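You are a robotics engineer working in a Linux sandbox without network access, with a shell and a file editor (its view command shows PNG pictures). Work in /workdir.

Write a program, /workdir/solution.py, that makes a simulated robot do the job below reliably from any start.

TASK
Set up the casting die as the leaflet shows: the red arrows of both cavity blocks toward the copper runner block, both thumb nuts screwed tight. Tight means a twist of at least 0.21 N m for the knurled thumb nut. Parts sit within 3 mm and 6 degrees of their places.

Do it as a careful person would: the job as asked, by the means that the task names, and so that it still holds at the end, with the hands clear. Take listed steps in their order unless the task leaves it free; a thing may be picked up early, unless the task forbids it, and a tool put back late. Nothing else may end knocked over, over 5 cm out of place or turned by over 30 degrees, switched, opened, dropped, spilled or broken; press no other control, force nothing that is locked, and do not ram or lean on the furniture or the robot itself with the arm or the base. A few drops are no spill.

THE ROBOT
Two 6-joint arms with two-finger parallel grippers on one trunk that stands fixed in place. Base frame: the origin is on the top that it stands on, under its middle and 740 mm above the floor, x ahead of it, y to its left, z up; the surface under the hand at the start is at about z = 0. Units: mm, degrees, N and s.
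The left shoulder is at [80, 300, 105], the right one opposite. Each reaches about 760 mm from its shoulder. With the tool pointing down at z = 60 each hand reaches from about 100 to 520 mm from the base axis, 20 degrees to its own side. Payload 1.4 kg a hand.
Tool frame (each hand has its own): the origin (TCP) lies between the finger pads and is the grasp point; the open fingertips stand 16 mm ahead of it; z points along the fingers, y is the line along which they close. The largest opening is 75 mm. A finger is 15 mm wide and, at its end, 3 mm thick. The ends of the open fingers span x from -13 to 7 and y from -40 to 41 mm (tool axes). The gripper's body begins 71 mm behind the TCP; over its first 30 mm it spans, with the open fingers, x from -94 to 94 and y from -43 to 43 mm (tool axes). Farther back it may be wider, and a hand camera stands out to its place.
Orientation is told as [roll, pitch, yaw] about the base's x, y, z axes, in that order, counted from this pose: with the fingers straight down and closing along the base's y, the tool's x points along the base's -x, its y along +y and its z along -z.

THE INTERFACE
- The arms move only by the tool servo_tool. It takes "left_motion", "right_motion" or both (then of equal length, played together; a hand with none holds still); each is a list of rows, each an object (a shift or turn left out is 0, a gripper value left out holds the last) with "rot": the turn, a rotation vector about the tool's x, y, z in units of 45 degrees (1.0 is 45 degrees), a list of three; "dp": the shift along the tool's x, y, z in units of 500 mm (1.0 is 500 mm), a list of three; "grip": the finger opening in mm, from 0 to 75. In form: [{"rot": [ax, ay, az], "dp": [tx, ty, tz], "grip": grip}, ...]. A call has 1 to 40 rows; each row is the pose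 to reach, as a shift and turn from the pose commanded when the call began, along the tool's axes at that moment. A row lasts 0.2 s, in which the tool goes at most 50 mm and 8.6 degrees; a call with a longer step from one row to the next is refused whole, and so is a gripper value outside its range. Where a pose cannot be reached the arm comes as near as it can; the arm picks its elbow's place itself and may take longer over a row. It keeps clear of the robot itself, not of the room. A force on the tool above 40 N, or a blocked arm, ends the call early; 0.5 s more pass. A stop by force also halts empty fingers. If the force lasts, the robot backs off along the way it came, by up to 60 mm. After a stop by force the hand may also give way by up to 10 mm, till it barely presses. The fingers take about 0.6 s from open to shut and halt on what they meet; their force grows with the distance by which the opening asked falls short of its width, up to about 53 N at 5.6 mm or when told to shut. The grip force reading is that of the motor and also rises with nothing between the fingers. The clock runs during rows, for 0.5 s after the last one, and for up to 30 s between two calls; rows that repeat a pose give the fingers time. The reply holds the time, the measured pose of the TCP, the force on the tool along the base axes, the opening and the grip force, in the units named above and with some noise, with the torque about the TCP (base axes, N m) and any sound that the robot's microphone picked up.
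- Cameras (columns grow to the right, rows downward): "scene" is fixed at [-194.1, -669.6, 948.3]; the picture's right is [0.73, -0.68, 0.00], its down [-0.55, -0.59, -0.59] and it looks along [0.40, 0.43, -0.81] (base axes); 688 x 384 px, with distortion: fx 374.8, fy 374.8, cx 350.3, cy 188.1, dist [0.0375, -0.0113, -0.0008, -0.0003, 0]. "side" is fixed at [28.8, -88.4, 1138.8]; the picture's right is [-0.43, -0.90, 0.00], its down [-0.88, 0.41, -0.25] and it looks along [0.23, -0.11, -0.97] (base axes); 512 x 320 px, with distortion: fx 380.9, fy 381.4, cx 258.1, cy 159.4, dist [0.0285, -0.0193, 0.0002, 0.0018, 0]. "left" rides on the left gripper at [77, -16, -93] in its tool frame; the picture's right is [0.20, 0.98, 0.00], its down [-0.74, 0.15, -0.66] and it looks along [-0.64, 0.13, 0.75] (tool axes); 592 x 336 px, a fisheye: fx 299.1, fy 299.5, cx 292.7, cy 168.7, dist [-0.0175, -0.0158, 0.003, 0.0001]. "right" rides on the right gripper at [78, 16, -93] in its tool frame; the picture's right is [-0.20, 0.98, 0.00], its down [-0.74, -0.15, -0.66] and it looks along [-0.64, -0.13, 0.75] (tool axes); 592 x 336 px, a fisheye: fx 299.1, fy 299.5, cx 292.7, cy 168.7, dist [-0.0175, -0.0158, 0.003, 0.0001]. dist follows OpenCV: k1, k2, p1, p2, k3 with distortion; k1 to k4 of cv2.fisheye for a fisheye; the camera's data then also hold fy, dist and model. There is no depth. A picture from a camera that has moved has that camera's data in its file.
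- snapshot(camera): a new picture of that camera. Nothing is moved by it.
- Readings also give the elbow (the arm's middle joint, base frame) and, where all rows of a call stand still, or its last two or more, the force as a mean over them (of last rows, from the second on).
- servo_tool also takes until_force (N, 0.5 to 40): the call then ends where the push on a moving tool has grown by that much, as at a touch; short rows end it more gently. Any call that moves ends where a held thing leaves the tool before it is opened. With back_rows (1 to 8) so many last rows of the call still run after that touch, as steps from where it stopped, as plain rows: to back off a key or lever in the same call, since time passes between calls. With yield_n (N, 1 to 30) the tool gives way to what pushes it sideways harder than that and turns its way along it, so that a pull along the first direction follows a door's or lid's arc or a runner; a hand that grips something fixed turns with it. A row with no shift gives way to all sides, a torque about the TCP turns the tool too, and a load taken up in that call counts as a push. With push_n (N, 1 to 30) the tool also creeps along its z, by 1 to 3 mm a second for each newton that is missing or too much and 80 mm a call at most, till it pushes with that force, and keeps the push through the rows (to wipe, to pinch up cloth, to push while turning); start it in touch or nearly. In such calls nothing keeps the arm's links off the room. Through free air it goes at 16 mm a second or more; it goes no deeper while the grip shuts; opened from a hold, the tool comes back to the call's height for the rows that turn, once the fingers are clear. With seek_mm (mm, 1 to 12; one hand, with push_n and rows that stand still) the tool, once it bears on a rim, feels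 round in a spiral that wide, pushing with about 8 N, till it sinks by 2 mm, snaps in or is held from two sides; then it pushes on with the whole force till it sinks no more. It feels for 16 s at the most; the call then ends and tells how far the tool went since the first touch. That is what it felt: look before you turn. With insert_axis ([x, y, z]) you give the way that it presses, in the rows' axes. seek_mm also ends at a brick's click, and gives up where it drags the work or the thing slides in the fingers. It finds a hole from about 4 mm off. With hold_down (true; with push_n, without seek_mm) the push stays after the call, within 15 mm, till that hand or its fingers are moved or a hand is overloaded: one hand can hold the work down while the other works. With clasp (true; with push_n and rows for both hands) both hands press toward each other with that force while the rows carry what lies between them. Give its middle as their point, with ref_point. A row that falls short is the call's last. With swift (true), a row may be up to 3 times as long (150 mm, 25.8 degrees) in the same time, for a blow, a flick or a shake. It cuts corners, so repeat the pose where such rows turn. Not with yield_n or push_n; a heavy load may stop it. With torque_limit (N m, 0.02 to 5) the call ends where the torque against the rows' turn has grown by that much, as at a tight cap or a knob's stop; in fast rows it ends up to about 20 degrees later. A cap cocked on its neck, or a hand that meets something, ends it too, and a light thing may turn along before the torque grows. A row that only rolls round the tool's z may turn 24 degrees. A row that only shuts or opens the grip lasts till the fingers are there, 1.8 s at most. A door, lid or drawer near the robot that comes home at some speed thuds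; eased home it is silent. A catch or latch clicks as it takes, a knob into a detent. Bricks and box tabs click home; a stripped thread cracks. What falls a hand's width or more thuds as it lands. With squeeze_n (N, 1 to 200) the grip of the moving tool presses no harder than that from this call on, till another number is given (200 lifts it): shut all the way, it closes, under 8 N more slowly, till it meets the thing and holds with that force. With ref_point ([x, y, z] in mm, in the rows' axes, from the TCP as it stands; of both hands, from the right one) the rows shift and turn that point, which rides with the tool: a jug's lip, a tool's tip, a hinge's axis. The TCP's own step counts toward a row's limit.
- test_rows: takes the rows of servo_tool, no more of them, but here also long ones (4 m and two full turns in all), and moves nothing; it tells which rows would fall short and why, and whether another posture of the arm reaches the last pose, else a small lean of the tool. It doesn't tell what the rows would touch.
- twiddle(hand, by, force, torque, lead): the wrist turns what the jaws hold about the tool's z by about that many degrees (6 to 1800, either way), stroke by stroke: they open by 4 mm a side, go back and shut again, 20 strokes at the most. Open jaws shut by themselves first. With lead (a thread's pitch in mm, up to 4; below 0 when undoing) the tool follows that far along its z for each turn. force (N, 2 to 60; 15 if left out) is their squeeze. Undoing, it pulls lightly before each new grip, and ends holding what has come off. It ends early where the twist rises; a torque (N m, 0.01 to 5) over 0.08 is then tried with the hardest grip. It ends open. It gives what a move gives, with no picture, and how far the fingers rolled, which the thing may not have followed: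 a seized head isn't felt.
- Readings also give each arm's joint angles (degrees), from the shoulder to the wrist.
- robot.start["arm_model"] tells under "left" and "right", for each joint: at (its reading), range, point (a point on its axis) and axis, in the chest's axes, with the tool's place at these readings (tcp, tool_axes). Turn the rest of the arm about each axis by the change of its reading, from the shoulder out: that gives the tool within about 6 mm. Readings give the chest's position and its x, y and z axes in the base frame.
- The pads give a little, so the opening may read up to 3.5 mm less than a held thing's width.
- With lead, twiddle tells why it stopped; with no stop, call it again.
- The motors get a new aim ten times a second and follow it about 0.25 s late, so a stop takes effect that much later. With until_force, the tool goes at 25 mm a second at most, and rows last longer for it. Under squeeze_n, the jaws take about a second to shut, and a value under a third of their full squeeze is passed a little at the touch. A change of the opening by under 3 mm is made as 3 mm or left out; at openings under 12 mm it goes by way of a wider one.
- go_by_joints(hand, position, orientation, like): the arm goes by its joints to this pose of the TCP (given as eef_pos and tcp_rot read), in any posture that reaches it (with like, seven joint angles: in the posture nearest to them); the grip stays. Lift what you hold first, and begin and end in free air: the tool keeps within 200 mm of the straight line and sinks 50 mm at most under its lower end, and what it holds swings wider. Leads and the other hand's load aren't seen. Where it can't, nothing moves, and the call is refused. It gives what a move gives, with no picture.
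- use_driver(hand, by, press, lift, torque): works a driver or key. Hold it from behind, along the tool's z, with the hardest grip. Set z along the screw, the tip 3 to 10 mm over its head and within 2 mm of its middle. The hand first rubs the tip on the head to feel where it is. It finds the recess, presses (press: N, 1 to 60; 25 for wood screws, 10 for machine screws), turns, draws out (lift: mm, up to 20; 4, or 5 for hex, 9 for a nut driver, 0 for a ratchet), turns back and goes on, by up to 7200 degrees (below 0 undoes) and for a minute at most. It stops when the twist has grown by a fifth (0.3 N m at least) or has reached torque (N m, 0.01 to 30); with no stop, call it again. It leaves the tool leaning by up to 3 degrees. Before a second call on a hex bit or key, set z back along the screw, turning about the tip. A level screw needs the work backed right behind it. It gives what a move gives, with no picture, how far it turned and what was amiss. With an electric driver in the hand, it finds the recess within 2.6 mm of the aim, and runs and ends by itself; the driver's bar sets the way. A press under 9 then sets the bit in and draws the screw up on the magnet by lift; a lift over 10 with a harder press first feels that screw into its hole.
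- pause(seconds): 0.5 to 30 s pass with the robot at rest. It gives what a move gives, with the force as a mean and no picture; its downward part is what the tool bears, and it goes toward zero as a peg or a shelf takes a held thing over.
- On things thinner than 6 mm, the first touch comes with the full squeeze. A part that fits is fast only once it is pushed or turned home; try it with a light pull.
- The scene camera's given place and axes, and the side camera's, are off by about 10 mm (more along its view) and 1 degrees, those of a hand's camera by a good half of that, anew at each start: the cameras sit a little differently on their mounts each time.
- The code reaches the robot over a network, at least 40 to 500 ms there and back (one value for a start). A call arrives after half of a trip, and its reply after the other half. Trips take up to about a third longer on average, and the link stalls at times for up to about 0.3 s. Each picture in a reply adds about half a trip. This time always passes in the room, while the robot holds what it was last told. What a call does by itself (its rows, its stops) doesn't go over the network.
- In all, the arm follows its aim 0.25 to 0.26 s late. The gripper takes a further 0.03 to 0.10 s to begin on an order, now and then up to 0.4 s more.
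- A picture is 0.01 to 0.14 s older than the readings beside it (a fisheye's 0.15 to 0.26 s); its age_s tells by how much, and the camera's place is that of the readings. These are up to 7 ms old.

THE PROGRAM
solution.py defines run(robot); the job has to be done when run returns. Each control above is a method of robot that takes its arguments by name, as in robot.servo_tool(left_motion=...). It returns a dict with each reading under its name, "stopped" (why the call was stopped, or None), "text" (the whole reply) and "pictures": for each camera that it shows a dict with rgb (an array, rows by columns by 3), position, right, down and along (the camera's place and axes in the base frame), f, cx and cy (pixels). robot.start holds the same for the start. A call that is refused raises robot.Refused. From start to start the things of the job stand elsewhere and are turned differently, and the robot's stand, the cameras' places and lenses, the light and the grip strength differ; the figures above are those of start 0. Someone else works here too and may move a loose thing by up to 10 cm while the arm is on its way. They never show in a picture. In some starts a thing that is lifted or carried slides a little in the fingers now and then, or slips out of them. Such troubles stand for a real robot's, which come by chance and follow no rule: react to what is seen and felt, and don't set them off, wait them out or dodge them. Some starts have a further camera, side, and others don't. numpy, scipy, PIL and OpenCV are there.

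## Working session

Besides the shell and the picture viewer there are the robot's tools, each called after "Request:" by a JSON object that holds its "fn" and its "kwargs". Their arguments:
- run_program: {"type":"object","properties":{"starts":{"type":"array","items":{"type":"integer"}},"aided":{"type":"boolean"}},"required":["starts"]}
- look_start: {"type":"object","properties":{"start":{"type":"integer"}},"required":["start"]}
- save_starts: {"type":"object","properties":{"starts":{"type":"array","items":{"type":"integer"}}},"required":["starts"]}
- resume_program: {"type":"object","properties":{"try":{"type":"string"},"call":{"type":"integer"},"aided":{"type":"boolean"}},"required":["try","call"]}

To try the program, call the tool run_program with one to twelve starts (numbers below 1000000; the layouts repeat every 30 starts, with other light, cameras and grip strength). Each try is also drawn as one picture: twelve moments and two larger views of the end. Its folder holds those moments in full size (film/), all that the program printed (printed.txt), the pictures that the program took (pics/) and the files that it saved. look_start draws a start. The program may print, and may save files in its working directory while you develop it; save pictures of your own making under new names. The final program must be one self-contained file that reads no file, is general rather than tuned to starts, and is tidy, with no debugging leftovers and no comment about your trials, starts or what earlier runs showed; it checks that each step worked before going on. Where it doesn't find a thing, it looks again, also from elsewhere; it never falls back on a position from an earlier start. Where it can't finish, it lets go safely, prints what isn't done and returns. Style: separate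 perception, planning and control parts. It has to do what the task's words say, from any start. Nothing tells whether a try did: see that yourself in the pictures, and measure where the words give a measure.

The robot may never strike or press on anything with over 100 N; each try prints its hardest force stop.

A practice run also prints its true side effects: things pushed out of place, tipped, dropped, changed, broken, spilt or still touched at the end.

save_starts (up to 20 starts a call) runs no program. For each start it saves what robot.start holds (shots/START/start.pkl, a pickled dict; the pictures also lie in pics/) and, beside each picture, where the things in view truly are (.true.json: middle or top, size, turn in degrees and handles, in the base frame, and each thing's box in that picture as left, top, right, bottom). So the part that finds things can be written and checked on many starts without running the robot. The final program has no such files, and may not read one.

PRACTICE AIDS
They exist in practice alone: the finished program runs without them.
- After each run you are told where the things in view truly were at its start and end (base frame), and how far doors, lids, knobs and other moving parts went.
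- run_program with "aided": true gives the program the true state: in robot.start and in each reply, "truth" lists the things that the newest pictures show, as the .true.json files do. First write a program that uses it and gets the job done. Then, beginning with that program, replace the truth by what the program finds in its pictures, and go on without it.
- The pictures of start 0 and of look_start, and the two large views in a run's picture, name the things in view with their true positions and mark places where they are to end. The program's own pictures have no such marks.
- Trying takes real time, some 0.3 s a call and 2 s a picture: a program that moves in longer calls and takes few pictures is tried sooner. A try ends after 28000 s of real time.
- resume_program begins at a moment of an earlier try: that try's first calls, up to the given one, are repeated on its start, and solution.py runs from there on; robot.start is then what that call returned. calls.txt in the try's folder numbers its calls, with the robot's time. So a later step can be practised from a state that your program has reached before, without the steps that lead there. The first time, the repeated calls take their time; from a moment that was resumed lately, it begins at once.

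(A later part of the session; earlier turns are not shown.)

Request:
{"fn": "run_program", "kwargs": {"starts": [188,192,195,196,199,200,203,204,205,206,207,208]}}

```text
start 188: the program did not end by itself; ended at 2066 s after 2147 calls; force stops 0; side effects: sd collar1 is still touched; picture: runs/049_start188/film.png
truly, at the start (base frame, mm): copper runner block middle [216.0, 659.0, 19.0], turned 43.0 degrees; cavity block middle [132.0, 441.0, 10.0], turned -85.0 degrees; slot core middle [332.0, 409.0, 10.0], turned 35.0 degrees; cover block middle [395.0, 591.0, 6.0], turned -127.0 degrees; thick washer middle [181.0, 169.0, 6.0], turned 0.0 degrees; cavity block middle [207.0, -254.0, 10.0], turned 48.0 degrees; slot core middle [360.0, 42.0, 10.0], turned -143.0 degrees; cover block middle [269.0, 44.0, 6.0], turned -50.0 degrees; thick washer middle [481.0, -251.0, 6.0], turned -38.0 degrees; guide pillar middle [148.0, -69.0, 35.0], turned -115.0 degrees; guide pillar middle [193.0, -90.0, 35.0], turned -115.0 degrees; clamp plate middle [454.0, 304.0, 6.0], turned -86.0 degrees; sprue bush middle [421.0, 203.0, 12.0], turned 86.0 degrees; pouring cone middle [125.0, -4.0, 18.0], turned -128.0 degrees; knurled thumb nut middle [229.0, 443.0, 7.0], turned 143.0 degrees; knurled thumb nut middle [408.0, -108.0, 7.0], turned 111.0 degrees
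truly, at the end (base frame, mm): copper runner block middle [285.0, 240.0, 29.0], turned -90.0 degrees; cavity block middle [285.0, 290.0, 26.0], turned -90.0 degrees; slot core middle [285.0, 191.0, 38.0], turned -90.0 degrees; cover block middle [285.0, 290.0, 42.0], turned 90.0 degrees; thick washer middle [285.0, 337.0, 66.0], turned 179.0 degrees; cavity block middle [285.0, 191.0, 26.0], turned 90.0 degrees; slot core middle [285.0, 290.0, 38.0], turned -90.0 degrees; cover block middle [285.0, 191.0, 42.0], turned -90.0 degrees; thick washer middle [286.0, 145.0, 111.0], turned 15.0 degrees; guide pillar middle [285.0, 120.0, 37.0], turned -75.0 degrees; guide pillar middle [285.0, 360.0, 37.0], turned -74.0 degrees; clamp plate middle [284.0, 240.0, 54.0], turned -90.0 degrees; sprue bush middle [285.0, 240.0, 60.0], turned 148.0 degrees; pouring cone middle [285.0, 240.0, 82.0], turned -83.0 degrees; knurled thumb nut middle [229.0, 443.0, 7.0], turned 143.0 degrees; knurled thumb nut middle [408.0, -108.0, 7.0], turned 111.0 degrees
Trouble: the thick washer isn't seen in the hand
  at 2145

start 192: the program ran to its end; ended at 3614 s after 3421 calls; force stops 0; side effects: none; picture: runs/049_start192/film.png
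truly, at the start (base frame, mm): copper runner block middle [311.0, 314.0, 19.0], turned -144.0 degrees; cavity block middle [139.0, 401.0, 10.0], turned 31.0 degrees; slot core middle [464.0, -54.0, 10.0], turned 69.0 degrees; cover block middle [168.0, 69.0, 6.0], turned 119.0 degrees; thick washer middle [157.0, 210.0, 6.0], turned -168.0 degrees; cavity block middle [149.0, -56.0, 10.0], turned 62.0 degrees; slot core middle [571.0, -243.0, 10.0], turned 55.0 degrees; cover block middle [464.0, -382.0, 6.0], turned 167.0 degrees; thick washer middle [28.0, -140.0, 6.0], turned -86.0 degrees; guide pillar middle [203.0, -388.0, 35.0], turned -109.0 degrees; guide pillar middle [250.0, -404.0, 35.0], turned -109.0 degrees; clamp plate middle [397.0, -7.0, 6.0], turned -88.0 degrees; sprue bush middle [500.0, -274.0, 12.0], turned 174.0 degrees; pouring cone middle [247.0, -224.0, 18.0], turned -44.0 degrees; knurled thumb nut middle [379.0, 356.0, 7.0], turned -150.0 degrees; knurled thumb nut middle [372.0, -278.0, 7.0], turned -6.0 degrees
truly, at the end (base frame, mm): copper runner block middle [285.0, 40.0, 29.0], turned -90.0 degrees; cavity block middle [285.0, 89.0, 26.0], turned -90.0 degrees; slot core middle [285.0, 89.0, 38.0], turned -90.0 degrees; cover block middle [285.0, 89.0, 42.0], turned 90.0 degrees; cavity block middle [285.0, -9.0, 26.0], turned 90.0 degrees; slot core middle [284.0, -9.0, 38.0], turned 90.0 degrees; cover block middle [285.0, -10.0, 42.0], turned -90.0 degrees; thick washer middle [285.0, 137.0, 66.0], turned -133.0 degrees; guide pillar middle [285.0, -80.0, 37.0], turned -165.0 degrees; clamp plate middle [284.0, 40.0, 54.0], turned -90.0 degrees; sprue bush middle [285.0, 40.0, 60.0], turned 80.0 degrees; pouring cone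 middle [285.0, 40.0, 82.0], turned -120.0 degrees; knurled thumb nut middle [285.0, 137.0, 79.0], turned 122.0 degrees; knurled thumb nut middle [285.0, -57.0, 79.0], turned 109.0 degrees; wooden pin stand middle [283.0, -415.0, 11.0], turned -109.0 degrees; trial shot middle [567.0, -390.0, 25.0], turned -98.0 degrees
Trouble: the thumb nut slipped out of the hand
  at 3227
The die is set up; the nuts took 0.36 and 0.32 N m.
cpu 167 calls 3421

start 195: the program ran to its end; ended at 3517 s after 2815 calls; force stops 0; side effects: none; picture: runs/049_start195/film.png
truly, at the start (base frame, mm): copper runner block middle [205.0, 105.0, 19.0], turned -137.0 degrees; cavity block middle [350.0, 99.0, 10.0], turned 20.0 degrees; slot core middle [322.0, 163.0, 10.0], turned 165.0 degrees; cover block middle [70.0, -97.0, 6.0], turned 109.0 degrees; thick washer middle [427.0, 230.0, 6.0], turned 154.0 degrees; cavity block middle [116.0, -466.0, 10.0], turned -174.0 degrees; slot core middle [438.0, -562.0, 10.0], turned -125.0 degrees; cover block middle [341.0, -450.0, 6.0], turned 62.0 degrees; thick washer middle [294.0, -667.0, 6.0], turned 30.0 degrees; guide pillar middle [181.0, -550.0, 35.0], turned -88.0 degrees; guide pillar middle [230.0, -548.0, 35.0], turned -88.0 degrees; clamp plate middle [398.0, -250.0, 6.0], turned 79.0 degrees; sprue bush middle [423.0, -400.0, 12.0], turned -73.0 degrees; pouring cone middle [198.0, -439.0, 18.0], turned -168.0 degrees; knurled thumb nut middle [444.0, 84.0, 7.0], turned 132.0 degrees; knurled thumb nut middle [368.0, -648.0, 7.0], turned 59.0 degrees
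truly, at the end (base frame, mm): copper runner block middle [285.0, -160.0, 29.0], turned 90.0 degrees; cavity block middle [285.0, -209.0, 26.0], turned 90.0 degrees; slot core middle [285.0, -110.0, 38.0], turned 90.0 degrees; cover block middle [284.0, -110.0, 42.0], turned 90.0 degrees; thick washer middle [285.0, -63.0, 66.0], turned -165.0 degrees; cavity block middle [285.0, -110.0, 26.0], turned -90.0 degrees; slot core middle [284.0, -210.0, 38.0], turned -90.0 degrees; cover block middle [284.0, -210.0, 42.0], turned 90.0 degrees; thick washer middle [285.0, -257.0, 66.0], turned 61.0 degrees; guide pillar middle [285.0, -280.0, 37.0], turned -75.0 degrees; guide pillar middle [285.0, -40.0, 37.0], turned 46.0 degrees; clamp plate middle [284.0, -159.0, 54.0], turned 90.0 degrees; sprue bush middle [285.0, -159.0, 60.0], turned -28.0 degrees; pouring cone middle [285.0, -160.0, 82.0], turned -91.0 degrees; knurled thumb nut middle [285.0, -63.0, 79.0], turned 78.0 degrees; knurled thumb nut middle [285.0, -257.0, 79.0], turned 39.0 degrees
Trouble: the cavity block slipped out of the hand
  at 512
Trouble: the cavity block slipped out of the hand
  at 594
Trouble: the cavity block isn't where it was
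  at 774
The die is set up; the nuts took 0.59 and 0.38 N m.
cpu 160 calls 2815

start 196: the program ran to its end; ended at 3530 s after 3178 calls; force stops 0; side effects: none; picture: runs/049_start196/film.png
truly, at the start (base frame, mm): copper runner block middle [124.0, -26.0, 19.0], turned 45.0 degrees; cavity block middle [320.0, 48.0, 10.0], turned 1.0 degrees; slot core middle [390.0, 18.0, 10.0], turned -91.0 degrees; cover block middle [230.0, -31.0, 6.0], turned 5.0 degrees; thick washer middle [447.0, 140.0, 6.0], turned 77.0 degrees; cavity block middle [369.0, -523.0, 10.0], turned -41.0 degrees; slot core middle [417.0, -610.0, 10.0], turned 100.0 degrees; cover block middle [140.0, -405.0, 6.0], turned -136.0 degrees; thick washer middle [111.0, -610.0, 6.0], turned -70.0 degrees; guide pillar middle [241.0, -678.0, 35.0], turned -100.0 degrees; guide pillar middle [290.0, -687.0, 35.0], turned -100.0 degrees; clamp plate middle [431.0, -237.0, 6.0], turned -106.0 degrees; sprue bush middle [161.0, -531.0, 12.0], turned 119.0 degrees; pouring cone middle [255.0, -572.0, 18.0], turned -104.0 degrees; knurled thumb nut middle [119.0, -160.0, 7.0], turned -49.0 degrees; knurled thumb nut middle [277.0, -441.0, 7.0], turned -156.0 degrees
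truly, at the end (base frame, mm): copper runner block middle [285.0, -260.0, 29.0], turned 90.0 degrees; cavity block middle [285.0, -309.0, 26.0], turned 90.0 degrees; slot core middle [285.0, -211.0, 38.0], turned -90.0 degrees; cover block middle [285.0, -210.0, 42.0], turned 90.0 degrees; thick washer middle [285.0, -163.0, 66.0], turned -85.0 degrees; cavity block middle [285.0, -211.0, 26.0], turned -90.0 degrees; slot core middle [284.0, -310.0, 38.0], turned -90.0 degrees; cover block middle [284.0, -310.0, 42.0], turned 90.0 degrees; thick washer middle [285.0, -357.0, 66.0], turned -61.0 degrees; guide pillar middle [285.0, -140.0, 37.0], turned -76.0 degrees; guide pillar middle [285.0, -380.0, 37.0], turned -14.0 degrees; clamp plate middle [284.0, -259.0, 54.0], turned -90.0 degrees; sprue bush middle [284.0, -259.0, 60.0], turned -165.0 degrees; pouring cone middle [284.0, -259.0, 82.0], turned -29.0 degrees; knurled thumb nut middle [285.0, -163.0, 79.0], turned -64.0 degrees; knurled thumb nut middle [285.0, -357.0, 79.0], turned -161.0 degrees
Trouble: the cover block isn't where it was
  at 2008
The die is set up; the nuts took 0.32 and 0.36 N m.
cpu 166 calls 3178

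start 199: the program ran to its end; ended at 3339 s after 2338 calls; force stops 0; side effects: none; picture: runs/049_start199/film.png
truly, at the start (base frame, mm): copper runner block middle [262.0, 216.0, 19.0], turned -66.0 degrees; cavity block middle [367.0, 236.0, 10.0], turned -103.0 degrees; slot core middle [135.0, 32.0, 10.0], turned -128.0 degrees; cover block middle [326.0, 347.0, 6.0], turned 65.0 degrees; thick washer middle [286.0, 277.0, 6.0], turned 149.0 degrees; cavity block middle [176.0, -473.0, 10.0], turned 164.0 degrees; slot core middle [144.0, -33.0, 10.0], turned 15.0 degrees; cover block middle [61.0, -102.0, 6.0], turned -36.0 degrees; thick washer middle [378.0, 54.0, 6.0], turned -122.0 degrees; guide pillar middle [286.0, -430.0, 35.0], turned -72.0 degrees; guide pillar middle [334.0, -414.0, 35.0], turned -72.0 degrees; clamp plate middle [438.0, 26.0, 6.0], turned -91.0 degrees; sprue bush middle [360.0, -172.0, 12.0], turned -150.0 degrees; pouring cone middle [482.0, -282.0, 18.0], turned 63.0 degrees; knurled thumb nut middle [407.0, 402.0, 7.0], turned -86.0 degrees; knurled thumb nut middle [245.0, -134.0, 7.0], turned -56.0 degrees
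truly, at the end (base frame, mm): copper runner block middle [285.0, 40.0, 29.0], turned -90.0 degrees; cavity block middle [285.0, -10.0, 26.0], turned 90.0 degrees; slot core middle [285.0, -10.0, 38.0], turned -90.0 degrees; cover block middle [285.0, 89.0, 42.0], turned -91.0 degrees; thick washer middle [285.0, -57.0, 66.0], turned -166.0 degrees; cavity block middle [285.0, 89.0, 26.0], turned -90.0 degrees; slot core middle [285.0, 89.0, 38.0], turned 90.0 degrees; cover block middle [284.0, -10.0, 42.0], turned -90.0 degrees; thick washer middle [285.0, 137.0, 66.0], turned -119.0 degrees; guide pillar middle [285.0, -80.0, 37.0], turned -120.0 degrees; clamp plate middle [284.0, 41.0, 54.0], turned -90.0 degrees; sprue bush middle [284.0, 41.0, 60.0], turned -59.0 degrees; pouring cone middle [285.0, 41.0, 82.0], turned 108.0 degrees; knurled thumb nut middle [285.0, 137.0, 79.0], turned -175.0 degrees; knurled thumb nut middle [285.0, -57.0, 79.0], turned -81.0 degrees; wooden pin stand middle [367.0, -403.0, 11.0], turned -71.0 degrees
The die is set up; the nuts took 0.49 and 0.49 N m.
cpu 144 calls 2338

start 200: the program ran to its end; ended at 3371 s after 2318 calls; force stops 0; side effects: none; picture: runs/049_start200/film.png
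truly, at the start (base frame, mm): copper runner block middle [260.0, 644.0, 19.0], turned -127.0 degrees; cavity block middle [375.0, 577.0, 10.0], turned 48.0 degrees; slot core middle [44.0, 488.0, 10.0], turned 171.0 degrees; cover block middle [205.0, 499.0, 6.0], turned 97.0 degrees; thick washer middle [329.0, 419.0, 6.0], turned 105.0 degrees; cavity block middle [265.0, 17.0, 10.0], turned -2.0 degrees; slot core middle [138.0, 82.0, 10.0], turned -46.0 degrees; cover block middle [477.0, -31.0, 6.0], turned -48.0 degrees; thick washer middle [343.0, -69.0, 6.0], turned -145.0 degrees; guide pillar middle [296.0, -185.0, 35.0], turned -93.0 degrees; guide pillar middle [346.0, -188.0, 35.0], turned -93.0 degrees; clamp plate middle [392.0, 292.0, 6.0], turned 88.0 degrees; sprue bush middle [423.0, 91.0, 12.0], turned -149.0 degrees; pouring cone middle [183.0, -7.0, 18.0], turned -146.0 degrees; knurled thumb nut middle [425.0, 670.0, 7.0], turned 31.0 degrees; knurled thumb nut middle [357.0, 21.0, 7.0], turned -118.0 degrees
truly, at the end (base frame, mm): copper runner block middle [285.0, 240.0, 29.0], turned 90.0 degrees; cavity block middle [285.0, 289.0, 26.0], turned -90.0 degrees; slot core middle [285.0, 290.0, 38.0], turned 90.0 degrees; cover block middle [285.0, 190.0, 42.0], turned -90.0 degrees; thick washer middle [285.0, 143.0, 66.0], turned 29.0 degrees; cavity block middle [285.0, 191.0, 26.0], turned 90.0 degrees; slot core middle [284.0, 190.0, 38.0], turned -90.0 degrees; cover block middle [285.0, 290.0, 42.0], turned -89.0 degrees; thick washer middle [286.0, 337.0, 66.0], turned -41.0 degrees; guide pillar middle [285.0, 120.0, 37.0], turned -105.0 degrees; guide pillar middle [285.0, 360.0, 37.0], turned -165.0 degrees; clamp plate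 middle [284.0, 239.0, 54.0], turned -90.0 degrees; sprue bush middle [285.0, 239.0, 60.0], turned -46.0 degrees; pouring cone middle [285.0, 239.0, 82.0], turned -86.0 degrees; knurled thumb nut middle [285.0, 337.0, 79.0], turned -169.0 degrees; knurled thumb nut middle [285.0, 143.0, 79.0], turned -91.0 degrees
Trouble: the slot core isn't where it was
  at 820
The die is set up; the nuts took 0.40 and 0.47 N m.
cpu 151 calls 2318

start 203: the program ran to its end; ended at 3742 s after 2702 calls; force stops 0; side effects: none; picture: runs/049_start203/film.png
truly, at the start (base frame, mm): copper runner block middle [355.0, 391.0, 19.0], turned 2.0 degrees; cavity block middle [209.0, 206.0, 10.0], turned -115.0 degrees; slot core middle [-18.0, 93.0, 10.0], turned 107.0 degrees; cover block middle [339.0, 273.0, 6.0], turned 64.0 degrees; thick washer middle [129.0, 265.0, 6.0], turned 17.0 degrees; cavity block middle [121.0, -60.0, 10.0], turned 146.0 degrees; slot core middle [367.0, -239.0, 10.0], turned 136.0 degrees; cover block middle [-34.0, -363.0, 6.0], turned 97.0 degrees; thick washer middle [524.0, -247.0, 6.0], turned 25.0 degrees; guide pillar middle [250.0, -428.0, 35.0], turned -94.0 degrees; guide pillar middle [300.0, -431.0, 35.0], turned -94.0 degrees; clamp plate middle [366.0, -3.0, 6.0], turned -102.0 degrees; sprue bush middle [146.0, -224.0, 12.0], turned 11.0 degrees; pouring cone middle [345.0, -332.0, 18.0], turned -85.0 degrees; knurled thumb nut middle [157.0, 73.0, 7.0], turned -91.0 degrees; knurled thumb nut middle [90.0, -143.0, 7.0], turned 160.0 degrees
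truly, at the end (base frame, mm): copper runner block middle [235.0, -10.0, 29.0], turned -90.0 degrees; cavity block middle [235.0, 40.0, 26.0], turned -90.0 degrees; slot core middle [235.0, 40.0, 38.0], turned 90.0 degrees; cover block middle [234.0, 40.0, 42.0], turned -90.0 degrees; thick washer middle [236.0, 87.0, 66.0], turned 0.0 degrees; cavity block middle [235.0, -59.0, 26.0], turned 90.0 degrees; slot core middle [235.0, -58.0, 38.0], turned -90.0 degrees; cover block middle [235.0, -59.0, 42.0], turned -90.0 degrees; thick washer middle [235.0, -107.0, 66.0], turned -121.0 degrees; guide pillar middle [235.0, -130.0, 37.0], turned -149.0 degrees; guide pillar middle [235.0, 110.0, 37.0], turned -30.0 degrees; clamp plate middle [234.0, -11.0, 54.0], turned -90.0 degrees; sprue bush middle [234.0, -11.0, 60.0], turned 178.0 degrees; pouring cone middle [234.0, -11.0, 82.0], turned -25.0 degrees; knurled thumb nut middle [235.0, -107.0, 79.0], turned 128.0 degrees; knurled thumb nut middle [235.0, 87.0, 79.0], turned 41.0 degrees
The die is set up; the nuts took 0.39 and 0.40 N m.
cpu 147 calls 2702

start 204: the program ran to its end; ended at 3096 s after 2004 calls; force stops 0; side effects: none; picture: runs/049_start204/film.png
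truly, at the start (base frame, mm): copper runner block middle [427.0, 219.0, 19.0], turned 81.0 degrees; cavity block middle [160.0, 8.0, 10.0], turned 12.0 degrees; slot core middle [314.0, 166.0, 10.0], turned 4.0 degrees; cover block middle [519.0, 251.0, 6.0], turned -150.0 degrees; thick washer middle [212.0, 317.0, 6.0], turned 114.0 degrees; cavity block middle [407.0, -275.0, 10.0], turned 4.0 degrees; slot core middle [368.0, -132.0, 10.0], turned 47.0 degrees; cover block middle [394.0, -449.0, 6.0], turned 55.0 degrees; thick washer middle [153.0, -195.0, 6.0], turned 135.0 degrees; guide pillar middle [146.0, -525.0, 35.0], turned -53.0 degrees; clamp plate middle [452.0, -49.0, 6.0], turned 93.0 degrees; sprue bush middle [196.0, -347.0, 12.0], turned 1.0 degrees; pouring cone middle [406.0, -376.0, 18.0], turned -87.0 degrees; knurled thumb nut middle [218.0, 114.0, 7.0], turned -35.0 degrees; knurled thumb nut middle [43.0, -131.0, 7.0], turned 144.0 degrees; aluminium ingot middle [590.0, 428.0, 14.0], turned 5.0 degrees
truly, at the end (base frame, mm): copper runner block middle [285.0, -60.0, 29.0], turned 90.0 degrees; cavity block middle [285.0, -11.0, 26.0], turned -90.0 degrees; slot core middle [285.0, -11.0, 38.0], turned -90.0 degrees; cover block middle [284.0, -11.0, 42.0], turned 90.0 degrees; thick washer middle [285.0, 38.0, 66.0], turned -170.0 degrees; cavity block middle [285.0, -109.0, 26.0], turned 90.0 degrees; slot core middle [285.0, -110.0, 38.0], turned 90.0 degrees; cover block middle [284.0, -110.0, 42.0], turned -90.0 degrees; thick washer middle [285.0, -157.0, 66.0], turned -17.0 degrees; guide pillar middle [285.0, -180.0, 37.0], turned -76.0 degrees; clamp plate middle [284.0, -61.0, 54.0], turned 90.0 degrees; sprue bush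 middle [284.0, -61.0, 60.0], turned -14.0 degrees; pouring cone middle [284.0, -61.0, 82.0], turned 78.0 degrees; knurled thumb nut middle [285.0, -157.0, 79.0], turned -178.0 degrees; knurled thumb nut middle [285.0, 37.0, 79.0], turned -11.0 degrees; wooden pin stand middle [213.0, -475.0, 11.0], turned -53.0 degrees
The die is set up; the nuts took 0.38 and 0.32 N m.
cpu 139 calls 2004

start 205: the program ran to its end; ended at 26218 s after 12023 calls; force stops 0; side effects: none; picture: runs/049_start205/film.png
truly, at the start (base frame, mm): copper runner block middle [431.0, 443.0, 19.0], turned 172.0 degrees; cavity block middle [140.0, 476.0, 10.0], turned 173.0 degrees; slot core middle [200.0, 629.0, 10.0], turned -102.0 degrees; cover block middle [342.0, 529.0, 6.0], turned -145.0 degrees; thick washer middle [447.0, 581.0, 6.0], turned 156.0 degrees; cavity block middle [131.0, 78.0, 10.0], turned 137.0 degrees; slot core middle [253.0, 113.0, 10.0], turned 60.0 degrees; cover block middle [20.0, -139.0, 6.0], turned 1.0 degrees; thick washer middle [367.0, 75.0, 6.0], turned 70.0 degrees; guide pillar middle [272.0, -150.0, 35.0], turned -89.0 degrees; guide pillar middle [322.0, -149.0, 35.0], turned -89.0 degrees; clamp plate middle [395.0, 253.0, 6.0], turned 86.0 degrees; sprue bush middle [292.0, -60.0, 12.0], turned 47.0 degrees; pouring cone middle [416.0, 205.0, 30.0], turned -75.0 degrees; knurled thumb nut middle [245.0, 537.0, 7.0], turned -33.0 degrees; knurled thumb nut middle [370.0, 14.0, 7.0], turned -152.0 degrees
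truly, at the end (base frame, mm): copper runner block middle [235.0, 290.0, 29.0], turned 90.0 degrees; cavity block middle [235.0, 340.0, 26.0], turned -90.0 degrees; slot core middle [236.0, 340.0, 38.0], turned -90.0 degrees; cover block middle [342.0, 529.0, 6.0], turned -145.0 degrees; thick washer middle [447.0, 581.0, 6.0], turned 156.0 degrees; cavity block middle [235.0, 240.0, 26.0], turned 90.0 degrees; slot core middle [268.0, 22.0, 8.0], turned 129.0 degrees; cover block middle [20.0, -139.0, 6.0], turned 1.0 degrees; thick washer middle [367.0, 75.0, 6.0], turned 70.0 degrees; guide pillar middle [272.0, -150.0, 35.0], turned -89.0 degrees; guide pillar middle [322.0, -149.0, 35.0], turned -89.0 degrees; clamp plate middle [395.0, 253.0, 6.0], turned 86.0 degrees; sprue bush middle [292.0, -60.0, 12.0], turned 47.0 degrees; pouring cone middle [416.0, 205.0, 30.0], turned -75.0 degrees; knurled thumb nut middle [245.0, 537.0, 7.0], turned -33.0 degrees; knurled thumb nut middle [370.0, 14.0, 7.0], turned -152.0 degrees
Trouble: the slot core isn't where it was
  at 825
Trouble: the slot core doesn't get to its place
  at 2955
Trouble: the slot core doesn't get to its place
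  at 4851
Trouble: the slot core doesn't get to its place
  at 6748
Trouble: the slot core doesn't get to its place
  at 8484
Trouble: the slot core doesn't get to its place
  at 10144
Trouble: the slot core doesn't get to its place
Stopped: the slot core doesn't get to its place
Not done: slot core not in place, cover block not in place, cover block not in place, guide pillar not in place, guide pillar not in place, clamp plate not in place, sprue bush not in place, pouring cone not in place, thick washer not in place, thick washer not in place, thumb nut not in place, thumb nut not in place, thumb nut not tight, thumb nut not tight
cpu 2126 calls 12023

start 206: the program ran to its end; ended at 2689 s after 1577 calls; force stops 0; side effects: none; picture: runs/049_start206/film.png
truly, at the start (base frame, mm): copper runner block middle [406.0, 249.0, 19.0], turned 58.0 degrees; cavity block middle [46.0, 126.0, 10.0], turned -143.0 degrees; slot core middle [512.0, 320.0, 10.0], turned 121.0 degrees; cover block middle [258.0, 159.0, 6.0], turned 117.0 degrees; thick washer middle [260.0, 319.0, 6.0], turned -3.0 degrees; cavity block middle [238.0, -244.0, 10.0], turned 15.0 degrees; slot core middle [342.0, -314.0, 10.0], turned -176.0 degrees; cover block middle [116.0, -47.0, 6.0], turned 146.0 degrees; thick washer middle [380.0, -520.0, 6.0], turned 45.0 degrees; guide pillar middle [271.0, -458.0, 35.0], turned -90.0 degrees; guide pillar middle [321.0, -457.0, 35.0], turned -90.0 degrees; clamp plate middle [411.0, -90.0, 6.0], turned 78.0 degrees; sprue bush middle [233.0, -547.0, 12.0], turned 80.0 degrees; pouring cone middle [323.0, -378.0, 18.0], turned -38.0 degrees; knurled thumb nut middle [145.0, 92.0, 7.0], turned -55.0 degrees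; knurled thumb nut middle [160.0, -141.0, 7.0], turned 67.0 degrees
truly, at the end (base frame, mm): copper runner block middle [285.0, -60.0, 29.0], turned 90.0 degrees; cavity block middle [285.0, -11.0, 26.0], turned -90.0 degrees; slot core middle [285.0, -10.0, 38.0], turned -90.0 degrees; cover block middle [285.0, -10.0, 42.0], turned 91.0 degrees; thick washer middle [285.0, 37.0, 66.0], turned -91.0 degrees; cavity block middle [285.0, -109.0, 26.0], turned 90.0 degrees; slot core middle [284.0, -109.0, 38.0], turned -90.0 degrees; cover block middle [285.0, -108.0, 42.0], turned 90.0 degrees; thick washer middle [285.0, -157.0, 66.0], turned -168.0 degrees; guide pillar middle [285.0, -180.0, 37.0], turned -75.0 degrees; guide pillar middle [285.0, 60.0, 37.0], turned 31.0 degrees; clamp plate middle [285.0, -60.0, 54.0], turned 90.0 degrees; sprue bush middle [285.0, -59.0, 60.0], turned -146.0 degrees; pouring cone middle [285.0, -59.0, 82.0], turned 8.0 degrees; knurled thumb nut middle [285.0, 37.0, 79.0], turned -13.0 degrees; knurled thumb nut middle [285.0, -157.0, 79.0], turned 34.0 degrees
The die is set up; the nuts took 0.33 and 0.45 N m.
cpu 126 calls 1577

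start 207: the program ran to its end; ended at 2656 s after 2195 calls; force stops 0; side effects: none; picture: runs/049_start207/film.png
truly, at the start (base frame, mm): copper runner block middle [279.0, 397.0, 19.0], turned -141.0 degrees; cavity block middle [101.0, 144.0, 10.0], turned -78.0 degrees; slot core middle [374.0, 418.0, 10.0], turned -77.0 degrees; cover block middle [308.0, 236.0, 6.0], turned -97.0 degrees; thick washer middle [514.0, 417.0, 6.0], turned -114.0 degrees; cavity block middle [336.0, -289.0, 10.0], turned -160.0 degrees; slot core middle [192.0, -105.0, 10.0], turned 162.0 degrees; cover block middle [111.0, -146.0, 6.0], turned 87.0 degrees; thick washer middle [353.0, -447.0, 6.0], turned -171.0 degrees; guide pillar middle [252.0, -374.0, 35.0], turned -89.0 degrees; guide pillar middle [302.0, -372.0, 35.0], turned -89.0 degrees; clamp plate middle [385.0, 25.0, 6.0], turned 95.0 degrees; sprue bush middle [251.0, -214.0, 12.0], turned -39.0 degrees; pouring cone middle [342.0, -206.0, 18.0], turned -111.0 degrees; knurled thumb nut middle [405.0, 314.0, 7.0], turned -73.0 degrees; knurled thumb nut middle [496.0, -188.0, 7.0], turned 6.0 degrees
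truly, at the end (base frame, mm): copper runner block middle [285.0, 40.0, 29.0], turned -90.0 degrees; cavity block middle [285.0, 89.0, 26.0], turned -90.0 degrees; slot core middle [284.0, 90.0, 38.0], turned 90.0 degrees; cover block middle [285.0, 90.0, 42.0], turned 90.0 degrees; thick washer middle [285.0, 137.0, 66.0], turned -68.0 degrees; cavity block middle [285.0, -9.0, 26.0], turned 90.0 degrees; slot core middle [284.0, -9.0, 38.0], turned -90.0 degrees; cover block middle [284.0, -9.0, 42.0], turned 90.0 degrees; thick washer middle [285.0, -57.0, 66.0], turned 163.0 degrees; guide pillar middle [285.0, -80.0, 37.0], turned -150.0 degrees; guide pillar middle [285.0, 160.0, 37.0], turned -60.0 degrees; clamp plate middle [284.0, 40.0, 54.0], turned 90.0 degrees; sprue bush middle [284.0, 41.0, 60.0], turned -175.0 degrees; pouring cone middle [284.0, 41.0, 82.0], turned -64.0 degrees; knurled thumb nut middle [285.0, 137.0, 79.0], turned 157.0 degrees; knurled thumb nut middle [285.0, -57.0, 79.0], turned 69.0 degrees
The die is set up; the nuts took 0.54 and 0.48 N m.
cpu 138 calls 2195

start 208: the program ran to its end; ended at 3220 s after 2817 calls; force stops 0; side effects: none; picture: runs/049_start208/film.png
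truly, at the start (base frame, mm): copper runner block middle [250.0, 698.0, 19.0], turned -156.0 degrees; cavity block middle [190.0, 259.0, 10.0], turned 83.0 degrees; slot core middle [443.0, 501.0, 10.0], turned 108.0 degrees; cover block middle [237.0, 456.0, 6.0], turned -13.0 degrees; thick washer middle [226.0, 569.0, 6.0], turned -154.0 degrees; cavity block middle [140.0, 10.0, 10.0], turned -111.0 degrees; slot core middle [212.0, -203.0, 10.0], turned -64.0 degrees; cover block middle [494.0, -1.0, 6.0], turned -25.0 degrees; thick washer middle [131.0, 217.0, 6.0], turned -123.0 degrees; guide pillar middle [310.0, -168.0, 35.0], turned -90.0 degrees; guide pillar middle [360.0, -167.0, 35.0], turned -90.0 degrees; clamp plate middle [417.0, 296.0, 6.0], turned -93.0 degrees; sprue bush middle [367.0, 8.0, 12.0], turned 28.0 degrees; pouring cone middle [370.0, 97.0, 18.0], turned -105.0 degrees; knurled thumb nut middle [409.0, 566.0, 7.0], turned -145.0 degrees; knurled thumb nut middle [428.0, -96.0, 7.0], turned 101.0 degrees
truly, at the end (base frame, mm): copper runner block middle [285.0, 240.0, 29.0], turned 90.0 degrees; cavity block middle [285.0, 289.0, 26.0], turned -90.0 degrees; slot core middle [285.0, 191.0, 38.0], turned 90.0 degrees; cover block middle [284.0, 191.0, 42.0], turned -90.0 degrees; thick washer middle [285.0, 143.0, 66.0], turned 74.0 degrees; cavity block middle [285.0, 191.0, 26.0], turned 90.0 degrees; slot core middle [285.0, 290.0, 38.0], turned 90.0 degrees; cover block middle [285.0, 290.0, 42.0], turned -90.0 degrees; thick washer middle [285.0, 337.0, 66.0], turned 41.0 degrees; guide pillar middle [285.0, 360.0, 37.0], turned 75.0 degrees; guide pillar middle [285.0, 120.0, 37.0], turned 0.0 degrees; clamp plate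 middle [284.0, 239.0, 54.0], turned 90.0 degrees; sprue bush middle [285.0, 240.0, 60.0], turned 162.0 degrees; pouring cone middle [285.0, 240.0, 82.0], turned -62.0 degrees; knurled thumb nut middle [285.0, 337.0, 79.0], turned -71.0 degrees; knurled thumb nut middle [285.0, 143.0, 79.0], turned -2.0 degrees
The die is set up; the nuts took 0.45 and 0.33 N m.
cpu 142 calls 2817
```

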